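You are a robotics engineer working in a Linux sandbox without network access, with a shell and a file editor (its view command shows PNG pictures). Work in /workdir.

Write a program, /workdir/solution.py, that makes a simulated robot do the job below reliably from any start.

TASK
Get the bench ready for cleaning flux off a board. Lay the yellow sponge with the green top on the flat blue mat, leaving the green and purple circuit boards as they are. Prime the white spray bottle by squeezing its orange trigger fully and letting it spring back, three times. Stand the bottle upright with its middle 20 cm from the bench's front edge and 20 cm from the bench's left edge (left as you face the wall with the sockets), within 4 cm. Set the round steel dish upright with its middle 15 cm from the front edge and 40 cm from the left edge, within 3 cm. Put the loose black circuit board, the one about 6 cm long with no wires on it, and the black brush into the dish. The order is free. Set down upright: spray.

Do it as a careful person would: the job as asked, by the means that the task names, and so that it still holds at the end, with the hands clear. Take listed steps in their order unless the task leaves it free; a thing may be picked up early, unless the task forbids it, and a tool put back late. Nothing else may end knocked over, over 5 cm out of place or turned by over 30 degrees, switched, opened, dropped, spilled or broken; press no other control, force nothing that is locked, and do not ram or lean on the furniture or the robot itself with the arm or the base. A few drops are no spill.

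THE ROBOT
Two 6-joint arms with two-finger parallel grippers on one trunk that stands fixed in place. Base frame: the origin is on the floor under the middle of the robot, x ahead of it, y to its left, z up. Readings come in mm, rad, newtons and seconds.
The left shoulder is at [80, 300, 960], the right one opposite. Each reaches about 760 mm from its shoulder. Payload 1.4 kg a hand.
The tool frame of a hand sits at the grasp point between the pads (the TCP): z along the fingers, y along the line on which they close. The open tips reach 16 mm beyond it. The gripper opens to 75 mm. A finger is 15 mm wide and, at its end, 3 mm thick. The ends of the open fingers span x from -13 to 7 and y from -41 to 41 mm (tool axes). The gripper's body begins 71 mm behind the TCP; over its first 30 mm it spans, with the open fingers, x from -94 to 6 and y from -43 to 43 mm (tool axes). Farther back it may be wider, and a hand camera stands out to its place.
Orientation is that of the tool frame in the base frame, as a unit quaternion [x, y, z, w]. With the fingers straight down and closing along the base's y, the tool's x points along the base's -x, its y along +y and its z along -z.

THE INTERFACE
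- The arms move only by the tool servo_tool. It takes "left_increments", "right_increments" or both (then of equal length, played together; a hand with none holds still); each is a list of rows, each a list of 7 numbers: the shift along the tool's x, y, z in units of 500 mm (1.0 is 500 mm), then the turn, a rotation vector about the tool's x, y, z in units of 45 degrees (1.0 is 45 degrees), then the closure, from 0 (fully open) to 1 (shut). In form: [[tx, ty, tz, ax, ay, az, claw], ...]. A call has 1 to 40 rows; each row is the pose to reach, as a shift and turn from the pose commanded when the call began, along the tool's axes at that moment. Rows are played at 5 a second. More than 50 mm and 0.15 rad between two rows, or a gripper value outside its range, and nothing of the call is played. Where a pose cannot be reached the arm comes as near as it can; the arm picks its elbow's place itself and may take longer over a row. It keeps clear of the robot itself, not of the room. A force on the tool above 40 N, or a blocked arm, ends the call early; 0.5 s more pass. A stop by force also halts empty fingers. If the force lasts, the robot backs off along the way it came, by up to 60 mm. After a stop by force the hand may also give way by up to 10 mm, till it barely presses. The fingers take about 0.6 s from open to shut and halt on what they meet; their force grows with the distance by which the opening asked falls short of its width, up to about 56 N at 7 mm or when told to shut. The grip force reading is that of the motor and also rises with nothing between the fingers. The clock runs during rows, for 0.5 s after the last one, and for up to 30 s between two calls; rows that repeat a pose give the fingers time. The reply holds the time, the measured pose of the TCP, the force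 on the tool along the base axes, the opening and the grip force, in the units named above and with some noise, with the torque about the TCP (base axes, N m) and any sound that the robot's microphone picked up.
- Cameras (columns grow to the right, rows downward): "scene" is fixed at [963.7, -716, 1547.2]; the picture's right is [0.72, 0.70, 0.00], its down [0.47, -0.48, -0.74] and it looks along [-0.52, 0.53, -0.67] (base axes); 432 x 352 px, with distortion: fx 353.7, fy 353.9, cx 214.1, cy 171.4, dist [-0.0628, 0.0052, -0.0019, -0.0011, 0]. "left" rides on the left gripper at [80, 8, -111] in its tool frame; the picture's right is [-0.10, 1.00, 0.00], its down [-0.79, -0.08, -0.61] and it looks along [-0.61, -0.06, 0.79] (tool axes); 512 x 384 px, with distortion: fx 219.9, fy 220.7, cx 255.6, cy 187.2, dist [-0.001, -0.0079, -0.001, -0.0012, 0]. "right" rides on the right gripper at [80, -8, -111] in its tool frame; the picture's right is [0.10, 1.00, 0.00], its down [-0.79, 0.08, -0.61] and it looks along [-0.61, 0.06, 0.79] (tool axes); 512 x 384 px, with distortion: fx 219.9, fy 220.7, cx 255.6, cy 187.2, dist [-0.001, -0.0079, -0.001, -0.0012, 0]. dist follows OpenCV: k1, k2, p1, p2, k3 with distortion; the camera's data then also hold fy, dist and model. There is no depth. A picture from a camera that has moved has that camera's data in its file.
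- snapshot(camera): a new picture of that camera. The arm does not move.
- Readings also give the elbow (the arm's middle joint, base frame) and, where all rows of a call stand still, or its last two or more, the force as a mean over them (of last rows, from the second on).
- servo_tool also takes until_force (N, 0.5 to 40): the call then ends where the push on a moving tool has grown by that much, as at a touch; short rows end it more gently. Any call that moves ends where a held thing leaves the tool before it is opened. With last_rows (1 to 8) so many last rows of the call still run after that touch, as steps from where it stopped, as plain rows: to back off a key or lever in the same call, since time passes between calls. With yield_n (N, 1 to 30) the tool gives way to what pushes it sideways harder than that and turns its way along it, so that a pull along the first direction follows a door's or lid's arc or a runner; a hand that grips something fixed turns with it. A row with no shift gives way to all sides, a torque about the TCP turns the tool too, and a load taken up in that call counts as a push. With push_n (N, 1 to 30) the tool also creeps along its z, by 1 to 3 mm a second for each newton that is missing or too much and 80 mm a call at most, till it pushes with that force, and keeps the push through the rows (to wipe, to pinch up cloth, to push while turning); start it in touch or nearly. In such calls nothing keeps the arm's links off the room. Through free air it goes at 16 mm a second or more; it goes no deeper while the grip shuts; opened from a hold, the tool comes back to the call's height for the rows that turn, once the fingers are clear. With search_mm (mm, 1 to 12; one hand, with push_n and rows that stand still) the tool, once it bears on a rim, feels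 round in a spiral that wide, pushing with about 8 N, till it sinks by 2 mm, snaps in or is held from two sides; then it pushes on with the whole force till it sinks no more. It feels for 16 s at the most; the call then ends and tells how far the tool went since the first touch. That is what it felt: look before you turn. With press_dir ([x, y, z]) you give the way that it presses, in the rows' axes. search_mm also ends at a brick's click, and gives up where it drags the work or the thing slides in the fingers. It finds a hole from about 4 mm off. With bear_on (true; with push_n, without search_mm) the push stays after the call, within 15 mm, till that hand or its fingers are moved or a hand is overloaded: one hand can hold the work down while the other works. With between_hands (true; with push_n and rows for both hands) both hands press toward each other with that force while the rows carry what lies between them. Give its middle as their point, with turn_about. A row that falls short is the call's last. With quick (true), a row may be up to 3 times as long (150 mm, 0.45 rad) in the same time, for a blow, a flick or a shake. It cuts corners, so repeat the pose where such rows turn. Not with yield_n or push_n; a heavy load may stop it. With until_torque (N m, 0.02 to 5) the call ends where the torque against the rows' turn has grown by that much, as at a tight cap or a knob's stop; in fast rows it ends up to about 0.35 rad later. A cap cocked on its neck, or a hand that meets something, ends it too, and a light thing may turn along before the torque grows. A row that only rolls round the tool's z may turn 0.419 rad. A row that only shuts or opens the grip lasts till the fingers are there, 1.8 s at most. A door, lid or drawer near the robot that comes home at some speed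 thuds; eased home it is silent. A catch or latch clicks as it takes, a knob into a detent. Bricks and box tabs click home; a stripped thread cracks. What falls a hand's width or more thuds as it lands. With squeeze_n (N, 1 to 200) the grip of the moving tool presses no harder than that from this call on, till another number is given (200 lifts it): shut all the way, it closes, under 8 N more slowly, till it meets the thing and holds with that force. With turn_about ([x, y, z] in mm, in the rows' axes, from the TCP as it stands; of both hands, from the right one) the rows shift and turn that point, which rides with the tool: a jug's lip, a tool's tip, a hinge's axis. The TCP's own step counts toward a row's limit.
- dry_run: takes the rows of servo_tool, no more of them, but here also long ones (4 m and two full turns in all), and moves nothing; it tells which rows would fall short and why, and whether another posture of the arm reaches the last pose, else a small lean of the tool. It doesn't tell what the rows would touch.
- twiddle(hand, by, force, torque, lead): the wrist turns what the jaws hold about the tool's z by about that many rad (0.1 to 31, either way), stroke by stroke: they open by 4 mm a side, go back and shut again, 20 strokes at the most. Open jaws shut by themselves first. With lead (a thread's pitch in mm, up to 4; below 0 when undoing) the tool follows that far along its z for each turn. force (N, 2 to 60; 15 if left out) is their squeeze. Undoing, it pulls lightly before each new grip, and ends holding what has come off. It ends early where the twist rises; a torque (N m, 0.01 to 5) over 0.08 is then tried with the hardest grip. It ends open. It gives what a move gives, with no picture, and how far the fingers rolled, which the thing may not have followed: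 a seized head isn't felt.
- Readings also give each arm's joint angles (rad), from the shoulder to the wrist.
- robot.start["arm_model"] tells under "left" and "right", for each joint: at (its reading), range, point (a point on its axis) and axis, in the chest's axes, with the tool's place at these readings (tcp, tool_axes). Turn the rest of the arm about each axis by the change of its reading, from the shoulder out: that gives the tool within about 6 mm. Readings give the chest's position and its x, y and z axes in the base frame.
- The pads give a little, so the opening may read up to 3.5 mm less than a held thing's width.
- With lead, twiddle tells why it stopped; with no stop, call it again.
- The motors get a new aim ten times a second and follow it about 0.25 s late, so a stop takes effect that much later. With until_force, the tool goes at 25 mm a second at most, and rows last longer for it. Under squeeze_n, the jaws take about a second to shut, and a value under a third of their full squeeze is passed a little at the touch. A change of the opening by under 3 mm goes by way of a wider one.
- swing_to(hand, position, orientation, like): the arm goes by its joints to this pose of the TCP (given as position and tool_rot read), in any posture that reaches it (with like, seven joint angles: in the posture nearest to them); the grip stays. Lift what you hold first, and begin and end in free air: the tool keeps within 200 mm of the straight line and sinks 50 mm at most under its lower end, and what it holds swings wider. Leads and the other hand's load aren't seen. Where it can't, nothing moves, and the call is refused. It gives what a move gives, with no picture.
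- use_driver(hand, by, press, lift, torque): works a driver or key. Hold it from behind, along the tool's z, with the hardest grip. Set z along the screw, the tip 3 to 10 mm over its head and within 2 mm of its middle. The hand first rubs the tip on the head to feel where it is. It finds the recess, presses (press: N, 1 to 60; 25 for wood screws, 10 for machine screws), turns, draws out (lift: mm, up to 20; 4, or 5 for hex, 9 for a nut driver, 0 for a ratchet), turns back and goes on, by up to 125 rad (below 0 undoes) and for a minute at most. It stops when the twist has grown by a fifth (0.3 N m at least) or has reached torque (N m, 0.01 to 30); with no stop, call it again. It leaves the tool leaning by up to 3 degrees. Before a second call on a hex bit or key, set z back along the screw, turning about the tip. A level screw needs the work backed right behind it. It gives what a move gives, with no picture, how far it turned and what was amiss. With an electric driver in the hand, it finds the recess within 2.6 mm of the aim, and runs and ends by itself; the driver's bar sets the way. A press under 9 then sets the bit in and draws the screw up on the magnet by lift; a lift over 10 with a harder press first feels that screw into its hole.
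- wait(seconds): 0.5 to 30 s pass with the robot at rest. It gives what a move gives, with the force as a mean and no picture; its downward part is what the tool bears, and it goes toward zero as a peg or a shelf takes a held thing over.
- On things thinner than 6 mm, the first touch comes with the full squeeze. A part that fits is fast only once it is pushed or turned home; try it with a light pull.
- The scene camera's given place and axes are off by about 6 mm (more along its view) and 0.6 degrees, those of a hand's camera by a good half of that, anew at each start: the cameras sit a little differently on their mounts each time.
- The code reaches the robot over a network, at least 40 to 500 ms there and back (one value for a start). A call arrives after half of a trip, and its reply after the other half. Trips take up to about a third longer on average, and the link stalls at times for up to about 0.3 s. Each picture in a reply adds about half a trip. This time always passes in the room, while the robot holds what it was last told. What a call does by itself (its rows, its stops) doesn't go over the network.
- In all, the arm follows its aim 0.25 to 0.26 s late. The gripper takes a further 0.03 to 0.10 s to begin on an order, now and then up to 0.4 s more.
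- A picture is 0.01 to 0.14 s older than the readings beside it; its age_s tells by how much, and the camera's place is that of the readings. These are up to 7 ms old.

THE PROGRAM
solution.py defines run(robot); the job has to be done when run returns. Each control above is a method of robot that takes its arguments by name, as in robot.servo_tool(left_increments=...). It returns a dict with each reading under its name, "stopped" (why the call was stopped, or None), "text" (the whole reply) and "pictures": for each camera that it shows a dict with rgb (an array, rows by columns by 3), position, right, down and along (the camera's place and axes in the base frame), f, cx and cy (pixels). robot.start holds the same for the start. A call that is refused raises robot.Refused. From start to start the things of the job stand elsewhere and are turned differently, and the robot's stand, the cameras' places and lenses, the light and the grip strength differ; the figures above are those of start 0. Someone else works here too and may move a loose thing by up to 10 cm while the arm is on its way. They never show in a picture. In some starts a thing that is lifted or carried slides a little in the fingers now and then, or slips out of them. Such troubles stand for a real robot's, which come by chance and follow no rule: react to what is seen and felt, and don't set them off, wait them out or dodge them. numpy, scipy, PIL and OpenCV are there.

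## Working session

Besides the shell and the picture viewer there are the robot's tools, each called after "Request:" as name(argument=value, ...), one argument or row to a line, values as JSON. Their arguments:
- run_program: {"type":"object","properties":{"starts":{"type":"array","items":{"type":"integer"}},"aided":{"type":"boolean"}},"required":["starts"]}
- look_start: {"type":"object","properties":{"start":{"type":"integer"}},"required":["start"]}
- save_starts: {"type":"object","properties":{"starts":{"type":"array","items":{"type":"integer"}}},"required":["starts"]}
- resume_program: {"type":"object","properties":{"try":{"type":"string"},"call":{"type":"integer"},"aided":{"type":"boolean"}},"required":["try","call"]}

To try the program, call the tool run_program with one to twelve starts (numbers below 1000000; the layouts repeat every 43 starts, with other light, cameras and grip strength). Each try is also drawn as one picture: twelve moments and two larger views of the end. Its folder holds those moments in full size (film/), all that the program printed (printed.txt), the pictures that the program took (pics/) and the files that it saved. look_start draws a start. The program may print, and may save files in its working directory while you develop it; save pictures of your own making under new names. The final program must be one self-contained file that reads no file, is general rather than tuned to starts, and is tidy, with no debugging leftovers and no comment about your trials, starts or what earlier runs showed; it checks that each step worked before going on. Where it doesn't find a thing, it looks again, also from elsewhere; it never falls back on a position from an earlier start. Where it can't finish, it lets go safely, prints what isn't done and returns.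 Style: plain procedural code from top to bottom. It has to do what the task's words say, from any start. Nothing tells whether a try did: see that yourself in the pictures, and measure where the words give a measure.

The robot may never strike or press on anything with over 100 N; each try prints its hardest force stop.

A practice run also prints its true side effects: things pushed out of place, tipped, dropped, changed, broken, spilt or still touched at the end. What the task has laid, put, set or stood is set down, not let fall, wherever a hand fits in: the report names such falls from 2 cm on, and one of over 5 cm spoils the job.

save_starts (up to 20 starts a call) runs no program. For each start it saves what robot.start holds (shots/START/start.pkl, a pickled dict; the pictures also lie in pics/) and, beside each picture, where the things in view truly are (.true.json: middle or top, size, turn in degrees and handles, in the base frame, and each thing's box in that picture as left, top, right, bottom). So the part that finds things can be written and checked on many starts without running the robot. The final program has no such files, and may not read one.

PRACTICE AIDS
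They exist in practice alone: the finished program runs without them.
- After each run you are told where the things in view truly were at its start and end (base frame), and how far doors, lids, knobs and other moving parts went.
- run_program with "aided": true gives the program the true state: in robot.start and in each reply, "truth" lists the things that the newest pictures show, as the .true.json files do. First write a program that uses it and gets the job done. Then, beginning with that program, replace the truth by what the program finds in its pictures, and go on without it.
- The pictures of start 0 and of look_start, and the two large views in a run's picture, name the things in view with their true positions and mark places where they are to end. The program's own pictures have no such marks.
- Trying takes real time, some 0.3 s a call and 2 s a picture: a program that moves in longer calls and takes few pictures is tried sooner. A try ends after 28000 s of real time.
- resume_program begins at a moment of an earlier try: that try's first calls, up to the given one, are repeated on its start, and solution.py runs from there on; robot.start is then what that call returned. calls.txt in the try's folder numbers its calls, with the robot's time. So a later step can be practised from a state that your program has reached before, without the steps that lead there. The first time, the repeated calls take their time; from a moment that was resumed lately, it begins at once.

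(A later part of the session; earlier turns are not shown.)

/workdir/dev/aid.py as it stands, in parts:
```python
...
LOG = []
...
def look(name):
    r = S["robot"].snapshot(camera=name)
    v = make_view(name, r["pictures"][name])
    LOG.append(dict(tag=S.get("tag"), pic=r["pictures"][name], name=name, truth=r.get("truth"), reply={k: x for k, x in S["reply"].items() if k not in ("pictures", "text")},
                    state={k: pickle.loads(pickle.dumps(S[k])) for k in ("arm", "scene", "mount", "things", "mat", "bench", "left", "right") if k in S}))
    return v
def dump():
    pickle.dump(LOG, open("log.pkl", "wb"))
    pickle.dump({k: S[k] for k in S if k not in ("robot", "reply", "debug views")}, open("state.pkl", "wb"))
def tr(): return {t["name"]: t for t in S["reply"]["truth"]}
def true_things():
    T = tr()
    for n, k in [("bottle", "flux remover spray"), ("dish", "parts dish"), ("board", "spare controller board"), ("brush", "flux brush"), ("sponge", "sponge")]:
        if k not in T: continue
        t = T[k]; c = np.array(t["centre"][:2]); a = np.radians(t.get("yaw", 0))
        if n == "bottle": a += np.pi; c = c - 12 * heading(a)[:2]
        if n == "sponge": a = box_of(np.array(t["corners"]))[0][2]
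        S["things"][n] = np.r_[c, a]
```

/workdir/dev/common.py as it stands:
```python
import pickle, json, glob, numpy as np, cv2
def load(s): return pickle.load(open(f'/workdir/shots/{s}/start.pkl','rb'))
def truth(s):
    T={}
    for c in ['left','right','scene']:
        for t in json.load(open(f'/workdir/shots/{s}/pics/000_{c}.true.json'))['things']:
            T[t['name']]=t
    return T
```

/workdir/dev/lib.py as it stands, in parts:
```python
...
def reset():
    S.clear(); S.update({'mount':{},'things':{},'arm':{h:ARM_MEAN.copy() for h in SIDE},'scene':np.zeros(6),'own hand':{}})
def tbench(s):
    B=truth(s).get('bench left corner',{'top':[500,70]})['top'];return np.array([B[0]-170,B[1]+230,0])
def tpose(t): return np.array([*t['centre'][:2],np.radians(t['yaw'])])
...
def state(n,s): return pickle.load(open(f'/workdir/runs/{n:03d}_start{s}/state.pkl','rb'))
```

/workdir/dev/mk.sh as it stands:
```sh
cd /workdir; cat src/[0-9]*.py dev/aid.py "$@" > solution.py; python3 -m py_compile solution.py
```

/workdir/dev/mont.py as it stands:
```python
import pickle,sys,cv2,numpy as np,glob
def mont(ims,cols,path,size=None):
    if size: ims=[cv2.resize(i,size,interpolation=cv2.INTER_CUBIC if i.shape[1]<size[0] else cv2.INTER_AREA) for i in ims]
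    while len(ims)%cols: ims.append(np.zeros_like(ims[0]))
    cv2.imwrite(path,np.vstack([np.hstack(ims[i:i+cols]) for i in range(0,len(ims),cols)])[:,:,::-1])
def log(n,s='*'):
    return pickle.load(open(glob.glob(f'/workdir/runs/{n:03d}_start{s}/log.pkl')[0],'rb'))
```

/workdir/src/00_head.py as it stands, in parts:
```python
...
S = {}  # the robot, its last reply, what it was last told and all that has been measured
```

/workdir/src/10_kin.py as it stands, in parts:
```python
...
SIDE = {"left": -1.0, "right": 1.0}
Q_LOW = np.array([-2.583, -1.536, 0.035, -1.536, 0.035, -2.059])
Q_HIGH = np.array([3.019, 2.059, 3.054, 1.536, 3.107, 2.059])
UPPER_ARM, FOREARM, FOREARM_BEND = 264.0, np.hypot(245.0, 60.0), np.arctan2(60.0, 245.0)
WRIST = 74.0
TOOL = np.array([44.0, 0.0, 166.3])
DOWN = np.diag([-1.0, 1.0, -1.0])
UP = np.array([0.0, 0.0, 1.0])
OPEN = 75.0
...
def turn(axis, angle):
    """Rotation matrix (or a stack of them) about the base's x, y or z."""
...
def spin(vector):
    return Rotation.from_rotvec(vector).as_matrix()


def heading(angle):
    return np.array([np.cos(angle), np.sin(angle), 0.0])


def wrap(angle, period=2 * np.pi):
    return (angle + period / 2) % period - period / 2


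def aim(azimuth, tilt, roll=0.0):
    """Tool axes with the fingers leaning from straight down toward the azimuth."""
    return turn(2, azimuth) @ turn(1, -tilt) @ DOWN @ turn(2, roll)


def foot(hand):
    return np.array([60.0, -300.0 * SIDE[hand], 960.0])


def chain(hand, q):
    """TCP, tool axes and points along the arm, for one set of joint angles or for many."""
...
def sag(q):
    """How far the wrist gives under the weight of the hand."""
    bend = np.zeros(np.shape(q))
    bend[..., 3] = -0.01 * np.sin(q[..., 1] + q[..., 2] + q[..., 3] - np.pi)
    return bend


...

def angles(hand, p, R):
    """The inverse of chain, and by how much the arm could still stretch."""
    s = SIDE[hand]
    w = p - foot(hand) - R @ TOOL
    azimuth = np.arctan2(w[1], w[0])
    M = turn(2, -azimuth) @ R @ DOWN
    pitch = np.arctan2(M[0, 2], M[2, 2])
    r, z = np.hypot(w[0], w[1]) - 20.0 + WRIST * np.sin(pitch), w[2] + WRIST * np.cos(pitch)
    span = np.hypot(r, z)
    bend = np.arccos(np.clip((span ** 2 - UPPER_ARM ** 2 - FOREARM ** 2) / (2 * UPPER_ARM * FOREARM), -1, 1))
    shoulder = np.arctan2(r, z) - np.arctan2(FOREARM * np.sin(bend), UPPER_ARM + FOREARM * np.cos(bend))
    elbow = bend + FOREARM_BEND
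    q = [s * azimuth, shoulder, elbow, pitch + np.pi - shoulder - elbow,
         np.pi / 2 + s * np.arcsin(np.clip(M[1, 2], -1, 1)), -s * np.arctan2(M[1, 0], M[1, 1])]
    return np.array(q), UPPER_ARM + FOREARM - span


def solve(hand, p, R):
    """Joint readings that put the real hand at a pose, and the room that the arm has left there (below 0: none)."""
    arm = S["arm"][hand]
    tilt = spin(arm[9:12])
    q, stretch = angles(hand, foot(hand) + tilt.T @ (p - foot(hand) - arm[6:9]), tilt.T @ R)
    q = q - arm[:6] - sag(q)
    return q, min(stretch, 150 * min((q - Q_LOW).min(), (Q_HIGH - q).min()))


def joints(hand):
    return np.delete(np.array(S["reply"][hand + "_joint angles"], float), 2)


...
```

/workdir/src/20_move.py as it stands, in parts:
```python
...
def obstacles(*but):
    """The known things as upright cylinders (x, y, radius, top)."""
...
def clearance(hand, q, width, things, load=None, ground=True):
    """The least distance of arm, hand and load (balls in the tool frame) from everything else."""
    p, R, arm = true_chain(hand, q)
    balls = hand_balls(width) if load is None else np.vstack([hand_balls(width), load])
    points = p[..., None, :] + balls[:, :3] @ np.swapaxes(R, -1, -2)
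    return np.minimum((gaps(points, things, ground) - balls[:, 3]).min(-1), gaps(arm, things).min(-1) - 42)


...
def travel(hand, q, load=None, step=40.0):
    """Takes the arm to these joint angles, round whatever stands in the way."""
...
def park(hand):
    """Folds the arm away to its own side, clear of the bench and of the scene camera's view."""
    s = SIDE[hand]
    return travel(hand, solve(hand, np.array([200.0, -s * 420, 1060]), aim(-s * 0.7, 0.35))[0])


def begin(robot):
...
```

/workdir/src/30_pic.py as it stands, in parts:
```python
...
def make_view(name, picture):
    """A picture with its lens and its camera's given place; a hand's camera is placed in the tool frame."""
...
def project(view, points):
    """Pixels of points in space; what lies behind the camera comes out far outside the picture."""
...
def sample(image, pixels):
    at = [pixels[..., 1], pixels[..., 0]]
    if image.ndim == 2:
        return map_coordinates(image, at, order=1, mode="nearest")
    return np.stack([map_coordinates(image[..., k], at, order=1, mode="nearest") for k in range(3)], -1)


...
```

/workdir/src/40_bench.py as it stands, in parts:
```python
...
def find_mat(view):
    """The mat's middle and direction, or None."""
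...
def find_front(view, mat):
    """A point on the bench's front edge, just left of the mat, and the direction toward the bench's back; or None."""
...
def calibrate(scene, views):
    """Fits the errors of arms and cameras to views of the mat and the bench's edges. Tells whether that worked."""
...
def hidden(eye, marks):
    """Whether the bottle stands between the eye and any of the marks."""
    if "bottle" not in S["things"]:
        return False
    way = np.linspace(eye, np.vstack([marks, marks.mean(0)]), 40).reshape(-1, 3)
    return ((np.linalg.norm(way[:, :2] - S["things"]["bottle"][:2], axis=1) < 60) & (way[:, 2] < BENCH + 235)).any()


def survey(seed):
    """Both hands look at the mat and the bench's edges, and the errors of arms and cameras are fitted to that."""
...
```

View /workdir/dev/a.png

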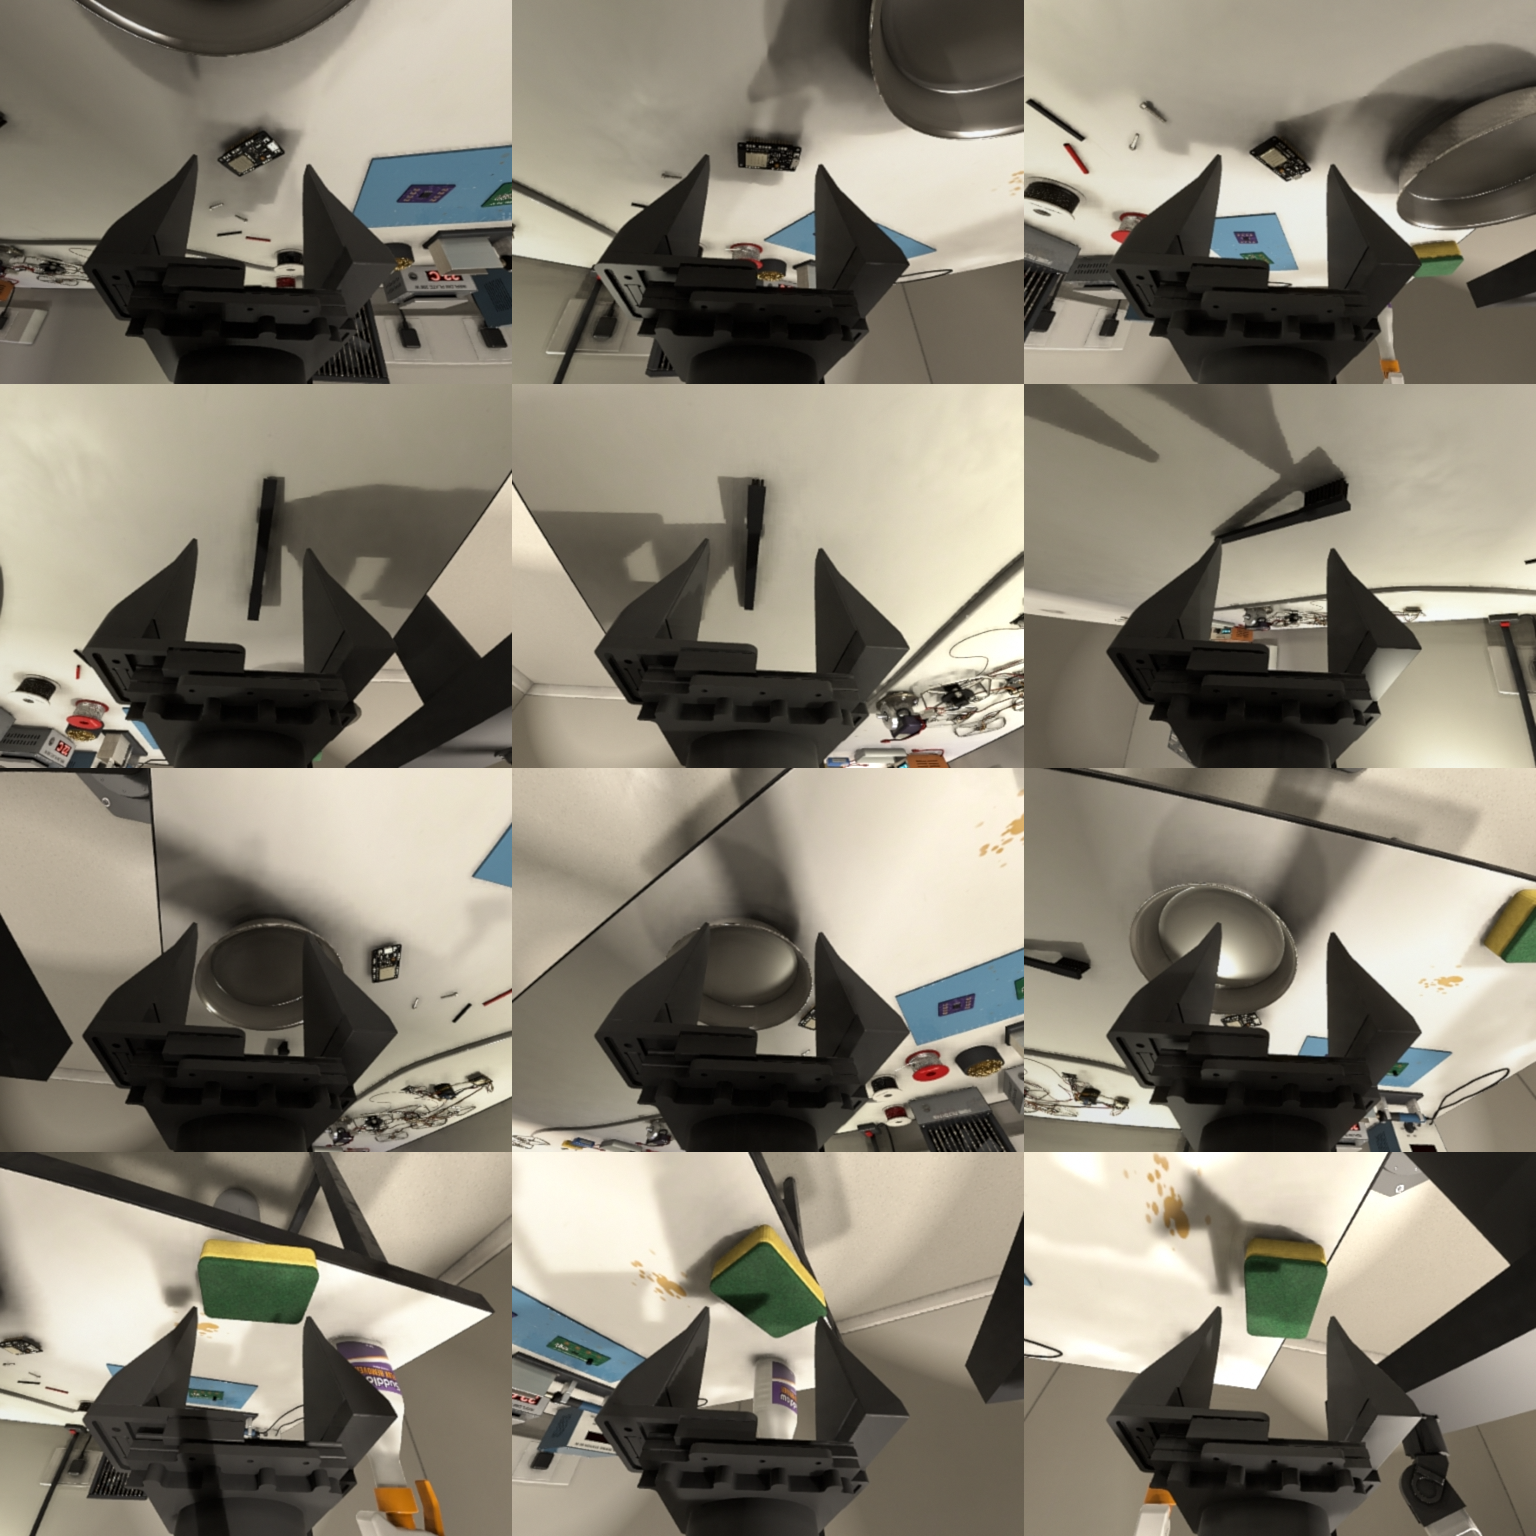

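View /workdir/dev/b.png

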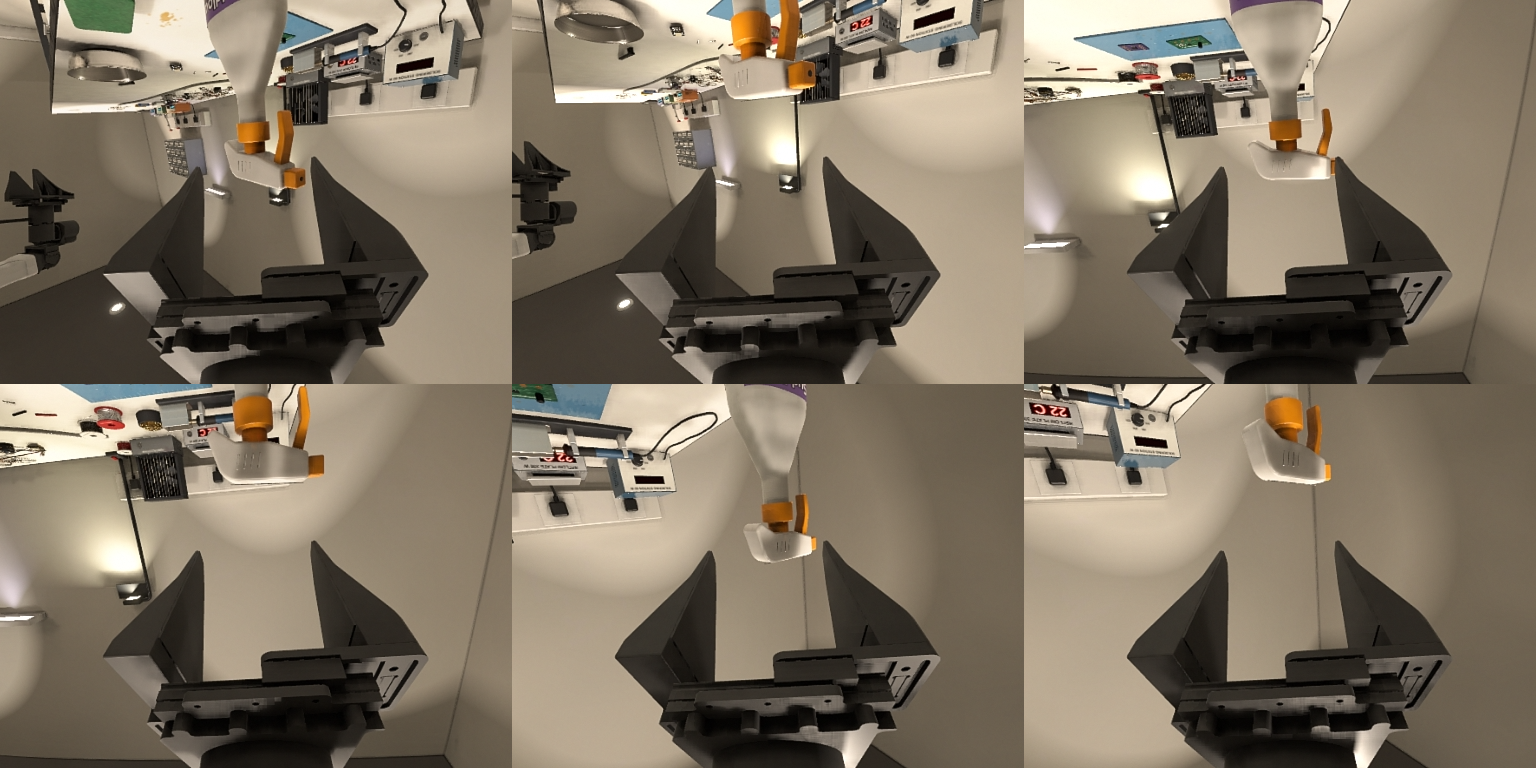

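```bash
cd /workdir; python3 - <<'E'
import re
s=open('src/10_kin.py').read()
a=s.index('def angles(');b=s.index('def joints(')
s=s[:a]+'''def angles(hand, p, R):
    """The inverse of chain, and by how much the arm could still stretch."""
    s = SIDE[hand]
    w = p - foot(hand) - R @ TOOL
    azimuth = np.arctan2(w[..., 1], w[..., 0])
    M = turn(2, -azimuth) @ R @ DOWN
    pitch = np.arctan2(M[..., 0, 2], M[..., 2, 2])
    r, z = np.hypot(w[..., 0], w[..., 1]) - 20.0 + WRIST * np.sin(pitch), w[..., 2] + WRIST * np.cos(pitch)
    span = np.hypot(r, z)
    bend = np.arccos(np.clip((span ** 2 - UPPER_ARM ** 2 - FOREARM ** 2) / (2 * UPPER_ARM * FOREARM), -1, 1))
    shoulder = np.arctan2(r, z) - np.arctan2(FOREARM * np.sin(bend), UPPER_ARM + FOREARM * np.cos(bend))
    elbow = bend + FOREARM_BEND
    q = [s * azimuth, shoulder, elbow, pitch + np.pi - shoulder - elbow,
         np.pi / 2 + s * np.arcsin(np.clip(M[..., 1, 2], -1, 1)), -s * np.arctan2(M[..., 1, 0], M[..., 1, 1])]
    return np.stack(q, -1), UPPER_ARM + FOREARM - span


def solve(hand, p, R):
    """Joint readings that put the real hand at a pose, and the room that the arm has left there (below 0: none)."""
    arm = S["arm"][hand]
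    tilt = spin(arm[9:12])
    q, stretch = angles(hand, foot(hand) + (p - foot(hand) - arm[6:9]) @ tilt, tilt.T @ R)
    q = q - arm[:6] - sag(q)
    return q, np.minimum(stretch, 150 * np.minimum(q - Q_LOW, Q_HIGH - q).min(-1))


'''+s[b:]
s=s.replace('''def heading(angle):
    return np.array([np.cos(angle), np.sin(angle), 0.0])
''','''def heading(angle):
    return turn(2, angle)[..., 0]


def grid(*ranges):
    """All combinations of the given values, as one array for each range."""
    return [values.ravel() for values in np.meshgrid(*ranges, indexing="ij")]
''')
s=s.replace("Q_LOW = np.array([-2.583, -1.536, 0.035, -1.536, 0.035, -2.059])\nQ_HIGH = np.array([3.019, 2.059, 3.054, 1.536, 3.107, 2.059])","Q_LOW = np.array([-2.583, -1.536, 0.035, -1.536, 0.035, -2.059])\nQ_HIGH = np.array([3.019, 2.059, 3.054, 1.536, 3.107, 2.059])")
open('src/10_kin.py','w').write(s)
E
cd dev; cat > t2.py <<'E'
from lib import *
for s in range(30):
    st=load(s);T=truth(s)
    print(s,np.array(st['left_position']),np.array(st['right_position']),np.array(st['left_tool_rot']), tbench(s)[:2], tpose(T['blue heat-proof board']) if 'blue heat-proof board' in T else None, [n for n in T if n not in('sponge','blue heat-proof board','flux remover spray','flux remover spray trigger','bench left corner','parts dish','spare controller board','flux brush')])
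E
python3 t2.py; python3 - <<'E'
import pickle
st=pickle.load(open('/workdir/shots/0/start.pkl','rb'))
print(st.keys()); print(st['arm_model']['left'])
E
```

```text
0 [ 308.6  299.6 1031.6] [ 284.6 -174.2 1032.6] [ 0.    1.   -0.    0.01] [380. 300.] [725.   -20.    -1.57] []
1 [305.9 302.1 884.8] [ 398.2 -301.3  884.4] [0. 1. 0. 0.] [330. 400.] [675.    80.    -1.57] ['M3 screw', 'black shrink sleeve', 'red shrink sleeve', 'green power board', 'purple pasted board']
2 [ 307.   300.2 1030.8] [ 249.2 -109.  1032.4] [0. 1. 0. 0.] [330 300] [675.   -20.    -1.57] []
3 [ 306.6  300.1 1032.3] [ 311.2 -240.9 1032.1] [0. 1. 0. 0.] [330. 300.] [675.   -20.    -1.57] ['purple pasted board']
4 [ 243.2  475.1 1031.9] [ 396.7 -300.4  884.4] [-0.    1.    0.01  0.  ] [380. 400.] [725.    80.    -1.57] ['black shrink sleeve', 'red shrink sleeve']
5 [ 266.1  456.9 1030.4] [ 250.7 -109.9 1032.3] [-0.    1.    0.01  0.  ] [380. 400.] [725.    80.    -1.57] []
6 [ 305.7  301.9 1031.5] [ 283.3 -173.5 1032.4] [0. 1. 0. 0.] [330. 350.] [675.    30.    -1.57] []
7 [ 260.6  457.9 1031.1] [ 244.7 -126.7 1035.9] [-0.    1.    0.01  0.  ] [330. 400.] [675.    80.    -1.57] []
8 [ 305.9  300.2 1033.4] [ 275.5 -186.5 1033.1] [0.01 1.   0.   0.  ] [330. 350.] [675.    30.    -1.57] []
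9 [ 306.   298.6 1032.2] [ 243.9 -121.  1033.6] [ 0.  1. -0.  0.] [330. 350.] [675.    30.    -1.57] []
10 [ 305.8  299.9 1033.4] [ 268.3 -199.6 1032.8] [ 0.  1. -0.  0.] [280. 300.] [625.   -20.    -1.57] ['purple pasted board']
11 [ 306.4  298.5 1031.7] [ 287.  -168.5 1032.5] [ 0.  1. -0.  0.] [330. 350.] [675.    30.    -1.57] []
12 [ 240.1  128.1 1033.3] [ 397.8 -302.3  884.7] [ 0.  1. -0. -0.] [330. 400.] [675.    80.    -1.57] ['M3 screw', 'black shrink sleeve', 'red shrink sleeve', 'purple pasted board']
13 [ 256.8  466.5 1031.3] [ 240.  -126.4 1033.2] [-0.  1.  0.  0.] [380. 400.] [725.    80.    -1.57] []
14 [ 253.1  105.4 1032.2] [ 398.1 -302.6  884.6] [ 0.    1.   -0.01  0.01] [330. 400.] [675.    80.    -1.57] ['black shrink sleeve', 'red shrink sleeve', 'purple pasted board']
15 [ 256.6  460.4 1031.7] [ 250.  -111.3 1031.8] [-0.  1.  0. -0.] [380. 400.] [725.    80.    -1.57] []
16 [300.3 244.  884.5] [ 242.3 -130.7 1035.5] [ 0.  1. -0.  0.] [380. 400.] [733.    65.     1.52] []
17 [498.1 299.3 888.3] [ 397.1 -302.3  884.7] [ 0.    1.   -0.    0.01] [380. 400.] [725.    80.    -1.57] ['green power board', 'iron cord', 'purple pasted board', 'soldering iron', 'M3 screw', 'iron stand', 'black shrink sleeve', 'red shrink sleeve']
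18 [ 305.6  300.  1032. ] [ 248.8 -114.  1032.1] [0. 1. 0. 0.] [380. 350.] [721.   -18.     1.61] []
19 [ 248.2  474.8 1032.1] [ 397.1 -301.9  884.6] [-0.    1.    0.01 -0.  ] [380. 400.] [725.    80.    -1.57] ['black shrink sleeve', 'red shrink sleeve']
20 [ 282.7  175.7 1033. ] [ 396.8 -303.1  884.8] [ 0.    1.   -0.01  0.  ] [280. 400.] [625.    80.    -1.57] ['M3 screw', 'black shrink sleeve', 'red shrink sleeve', 'purple pasted board', 'green power board', 'motor driver board', 'solder reel', 'black wire spool']
21 [ 254.   468.7 1030.1] [ 251.6 -107.8 1032.1] [-0.    1.    0.01 -0.  ] [280. 400.] [625.    80.    -1.57] ['purple pasted board']
22 [ 305.9  300.4 1033.7] [ 242.  -131.6 1035.9] [0. 1. 0. 0.] [380. 350.] [731.    72.     1.57] []
23 [ 306.3  299.9 1032.5] [ 279.3 -183.3 1032.7] [0.01 1.   0.   0.  ] [330. 300.] [675.   -20.    -1.57] []
24 [398.5 300.6 884. ] [ 294.4 -164.3 1034.9] [ 0.  1. -0.  0.] [380. 300.] [725.   -20.    -1.57] ['iron cord', 'green power board']
25 [ 305.7  299.7 1033. ] [ 247.9 -116.5 1033.7] [0.01 1.   0.   0.  ] [330. 400.] [675.    80.    -1.57] []
26 [ 248.   111.9 1033.1] [ 290.9 -169.8 1035.3] [ 0.    1.   -0.01 -0.  ] [330. 350.] [675.    30.    -1.57] []
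27 [ 290.4  165.1 1031.6] [ 397.3 -299.6  884.6] [0. 1. 0. 0.] [330. 450.] [675.   130.    -1.57] ['green power board', 'purple pasted board']
28 [ 305.8  300.4 1032.9] [ 246.7 -118.  1033.2] [0. 1. 0. 0.] [330. 350.] [675.    30.    -1.57] []
29 [ 288.7  165.1 1032.5] [ 397.2 -302.5  884.4] [ 0.  1. -0.  0.] [380. 400.] [725.    80.    -1.57] ['black shrink sleeve', 'red shrink sleeve']
dict_keys(['stopped', 'text', 't', 'left_position', 'left_tool_rot', 'left_force', 'left_moment', 'left_grip_width', 'left_gripper_force', 'left_joint angles', 'left_elbow', 'right_position', 'right_tool_rot', 'right_force', 'right_moment', 'right_grip_width', 'right_gripper_force', 'right_joint angles', 'right_elbow', 'chest position', 'chest axes', 'pictures', 'arm_model'])
{'at': [-0.00367, 0.08604, 0.0, 1.52786, 1.51774, 1.56259, -0.00419], 'range': [[-2.58309, 3.01942], [-1.53589, 2.05949], [0.0, 0.0], [0.03491, 3.05433], [-1.53589, 1.53589], [0.03491, 3.10669], [-2.05949, 2.05949]], 'point': [[60.0, 300.0, -40.9], [80.0, 300.0, 0.0], [80.0, 300.0, 0.0], [102.7, 300.1, 263.0], [350.0, 301.0, 312.4], [390.3, 301.2, 238.8], [351.1, 300.8, 203.1]], 'axis': [[0.0, 0.0, -1.0], [-0.0036, 1.0, 0.0], [0.0, 0.0, 0.0], [-0.0036, 1.0, 0.0], [-0.0036, 1.0, 0.0], [0.9999, 0.0036, 0.01], [-0.0101, 0.0082, 0.9999]], 'slides': [False, False, False, False, False, False, False], 'tcp': [308.4, 299.7, 71.7], 'tool_axes': [[-1.0, 0.0005, -0.0101], [0.0006, 1.0, -0.0082], [0.0101, -0.0082, -0.9999]]}
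```

```bash
cd /workdir/dev; cat >> lib.py <<'E'
def recal(n,s):
    L=log(n,s);st=state(n,s);reset();S['mount']=st['mount'];S['things']=st['things']
    vs=[make_view(e['name'],e['pic']) for e in L if e['tag']=='cal']
    S['mat']=find_mat(vs[-1]);S['bench']=find_front(vs[-1],S['mat'])
    t=time.time();print(calibrate(vs[-1],vs[:-1]),time.time()-t,S['mat'],S['bench'])
    return L
def plane(v,o,a,b,ra,rb,k=4,gain=1.2):
    A,B=np.meshgrid(np.arange(*ra,1/k),np.arange(*rb,1/k)[::-1]);P=o+A[...,None]*a+B[...,None]*b
    im=np.clip(sample(v['rgb'],project(v,P))*gain,0,255).astype(np.uint8).copy()
    for x in range(ra[0],ra[1],10):
        for z in range(rb[0],rb[1],10): cv2.circle(im,(int((x-ra[0])*k),int((rb[1]-z)*k)),1,(0,0,255),-1)
        if x%20==0: cv2.putText(im,str(x),(int((x-ra[0])*k)-8,im.shape[0]-4),0,0.4,(255,0,0))
    for z in range(rb[0],rb[1],20): cv2.putText(im,str(z),(0,int((rb[1]-z)*k)+4),0,0.4,(255,0,0))
    return im
E
cat > t2.py <<'E'
from lib import *
L=recal(6,14);T=truth(14);off=np.r_[(S['mat']-tpose(T['blue heat-proof board']))[:2],0]
B=[make_view(e['name'],e['pic']) for e in L if e['tag']=='bottle']
a=np.radians(T['flux remover spray']['yaw'])+np.pi;c=np.array([*T['flux remover spray']['centre'][:2],0])+off-10*heading(a)
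out=[plane(B[i],c,heading(a),UP,(-60,70),(880,1040),5) for i in (2,3)]
cv2.imwrite('a.png',np.hstack(out)[...,::-1])
E
python3 t2.py
```

```text
calibration left 435 0.31 0.99
calibration right 433 0.28 0.91
True 8.533408403396606 [670.03  83.86  -1.57] [323.74 404.35   0.  ]
```

View /workdir/dev/a.png

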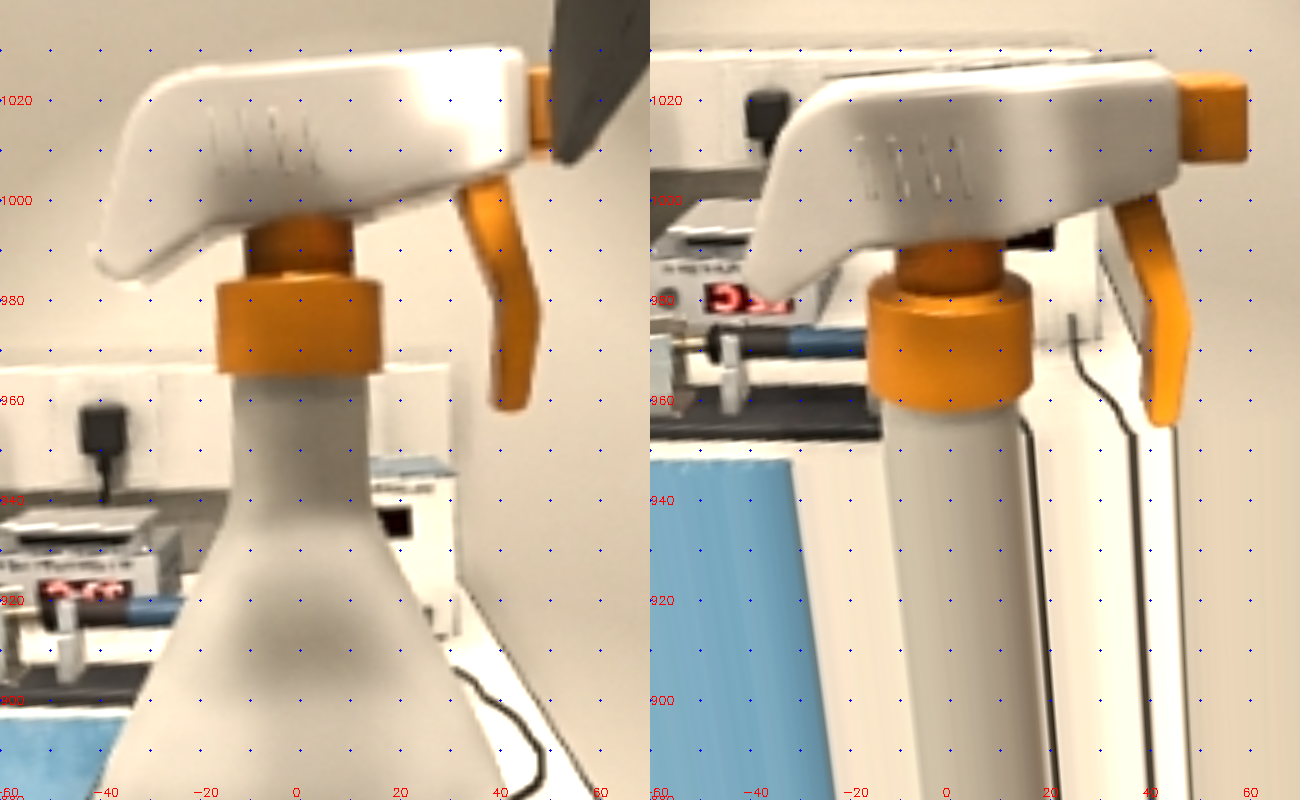

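```bash
cd /workdir; cat > src/60_view.py <<'E'
# ---------------------------------------------------------------- looking from close by


def viewpoints(name, spot):
    """Hands and joint angles from which a hand's camera sees a spot well, the best first."""
    found = []
    for hand in SIDE:
        place, axes = S["mount"][hand]
        sight = axes @ [0, -0.46, 1] / np.hypot(0.46, 1)
        swing, tilt, distance = grid(np.arange(-1.2, 1.3, 0.2), np.arange(-0.2, 1.2, 0.1), [200, 230, 270, 320])
        azimuth = np.arctan2(*(spot - foot(hand))[1::-1]) + swing
        R = aim(azimuth, tilt)
        eye = spot - distance[:, None] * (R @ sight)
        q, room = solve(hand, eye - R @ place, R)
        cost = 0.3 * np.abs(swing) + distance / 200 + np.abs(tilt - (0.8 if name == "bottle" else 0.1))
        if name == "bottle":
            cost += 0.7 * np.abs(np.cos(azimuth - S["things"][name][2]))
        usable = (room > 10) & (clearance(hand, q, OPEN, obstacles()) > 35)
        found += [(cost[k], hand, q[k]) for k in np.flatnonzero(usable) if name == "bottle" or not hidden(eye[k], spot[None])]
    return [entry[1:] for entry in sorted(found, key=lambda entry: entry[0])]


E
cat > dev/e4.py <<'E'
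def resync(h):
    q = S[h]["aim"]; p, R, _ = chain(h, q)
    before = joints(h); t0 = S["reply"]["t"]
    try:
        S["reply"] = S["robot"].swing_to(hand=h, position=p.tolist(), orientation=Rotation.from_matrix(R).as_quat().tolist(), like=np.insert(q, 2, 0).tolist())
        S[h].update(told=(p, R), lead=np.zeros(6), trim=np.zeros(6))
        print("resync", h, (before - q) * 100, (joints(h) - q) * 100, S["reply"]["t"] - t0, S["reply"]["stopped"])
    except S["robot"].Refused as e:
        print("refused", e)
def run(robot):
    begin(robot); true_things(); T = tr()
    for h in ("right", "left"): print(park(h))
    S["tag"] = "first"
    v = look("scene"); S["mat"] = find_mat(v); S["bench"] = find_front(v, S["mat"])
    S["reply"]["truth"] = LOG[-1]["truth"]; true_things(); T = tr()
    S["tag"] = "cal"
    print(survey(0), S["mat"], S["bench"], T["blue heat-proof board"], T.get("bench left corner"))
    for h in SIDE: resync(h)
    for n, z in (("bottle", 985), ("sponge", 825), ("dish", 830), ("board", 808), ("brush", 808), ("mat", 804)):
        S["tag"] = n
        spot = np.r_[(S["mat"] if n == "mat" else S["things"][n])[:2], z]
        V = viewpoints(n, spot)
        h, q = V[0]
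        more = [q2 for h2, q2 in V if h2 == h and np.abs(q2 - q).max() > 0.6]
        for q in [q] + more[:1]:
            if travel(h, q): look(h)
        park(h)
    S["tag"] = "last"; look("scene")
    dump()
E
sed -i 's/c = c - 12 \* heading/c = c - 10 * heading/' dev/aid.py; sh dev/mk.sh dev/e4.py
```

```text
(no output)
```

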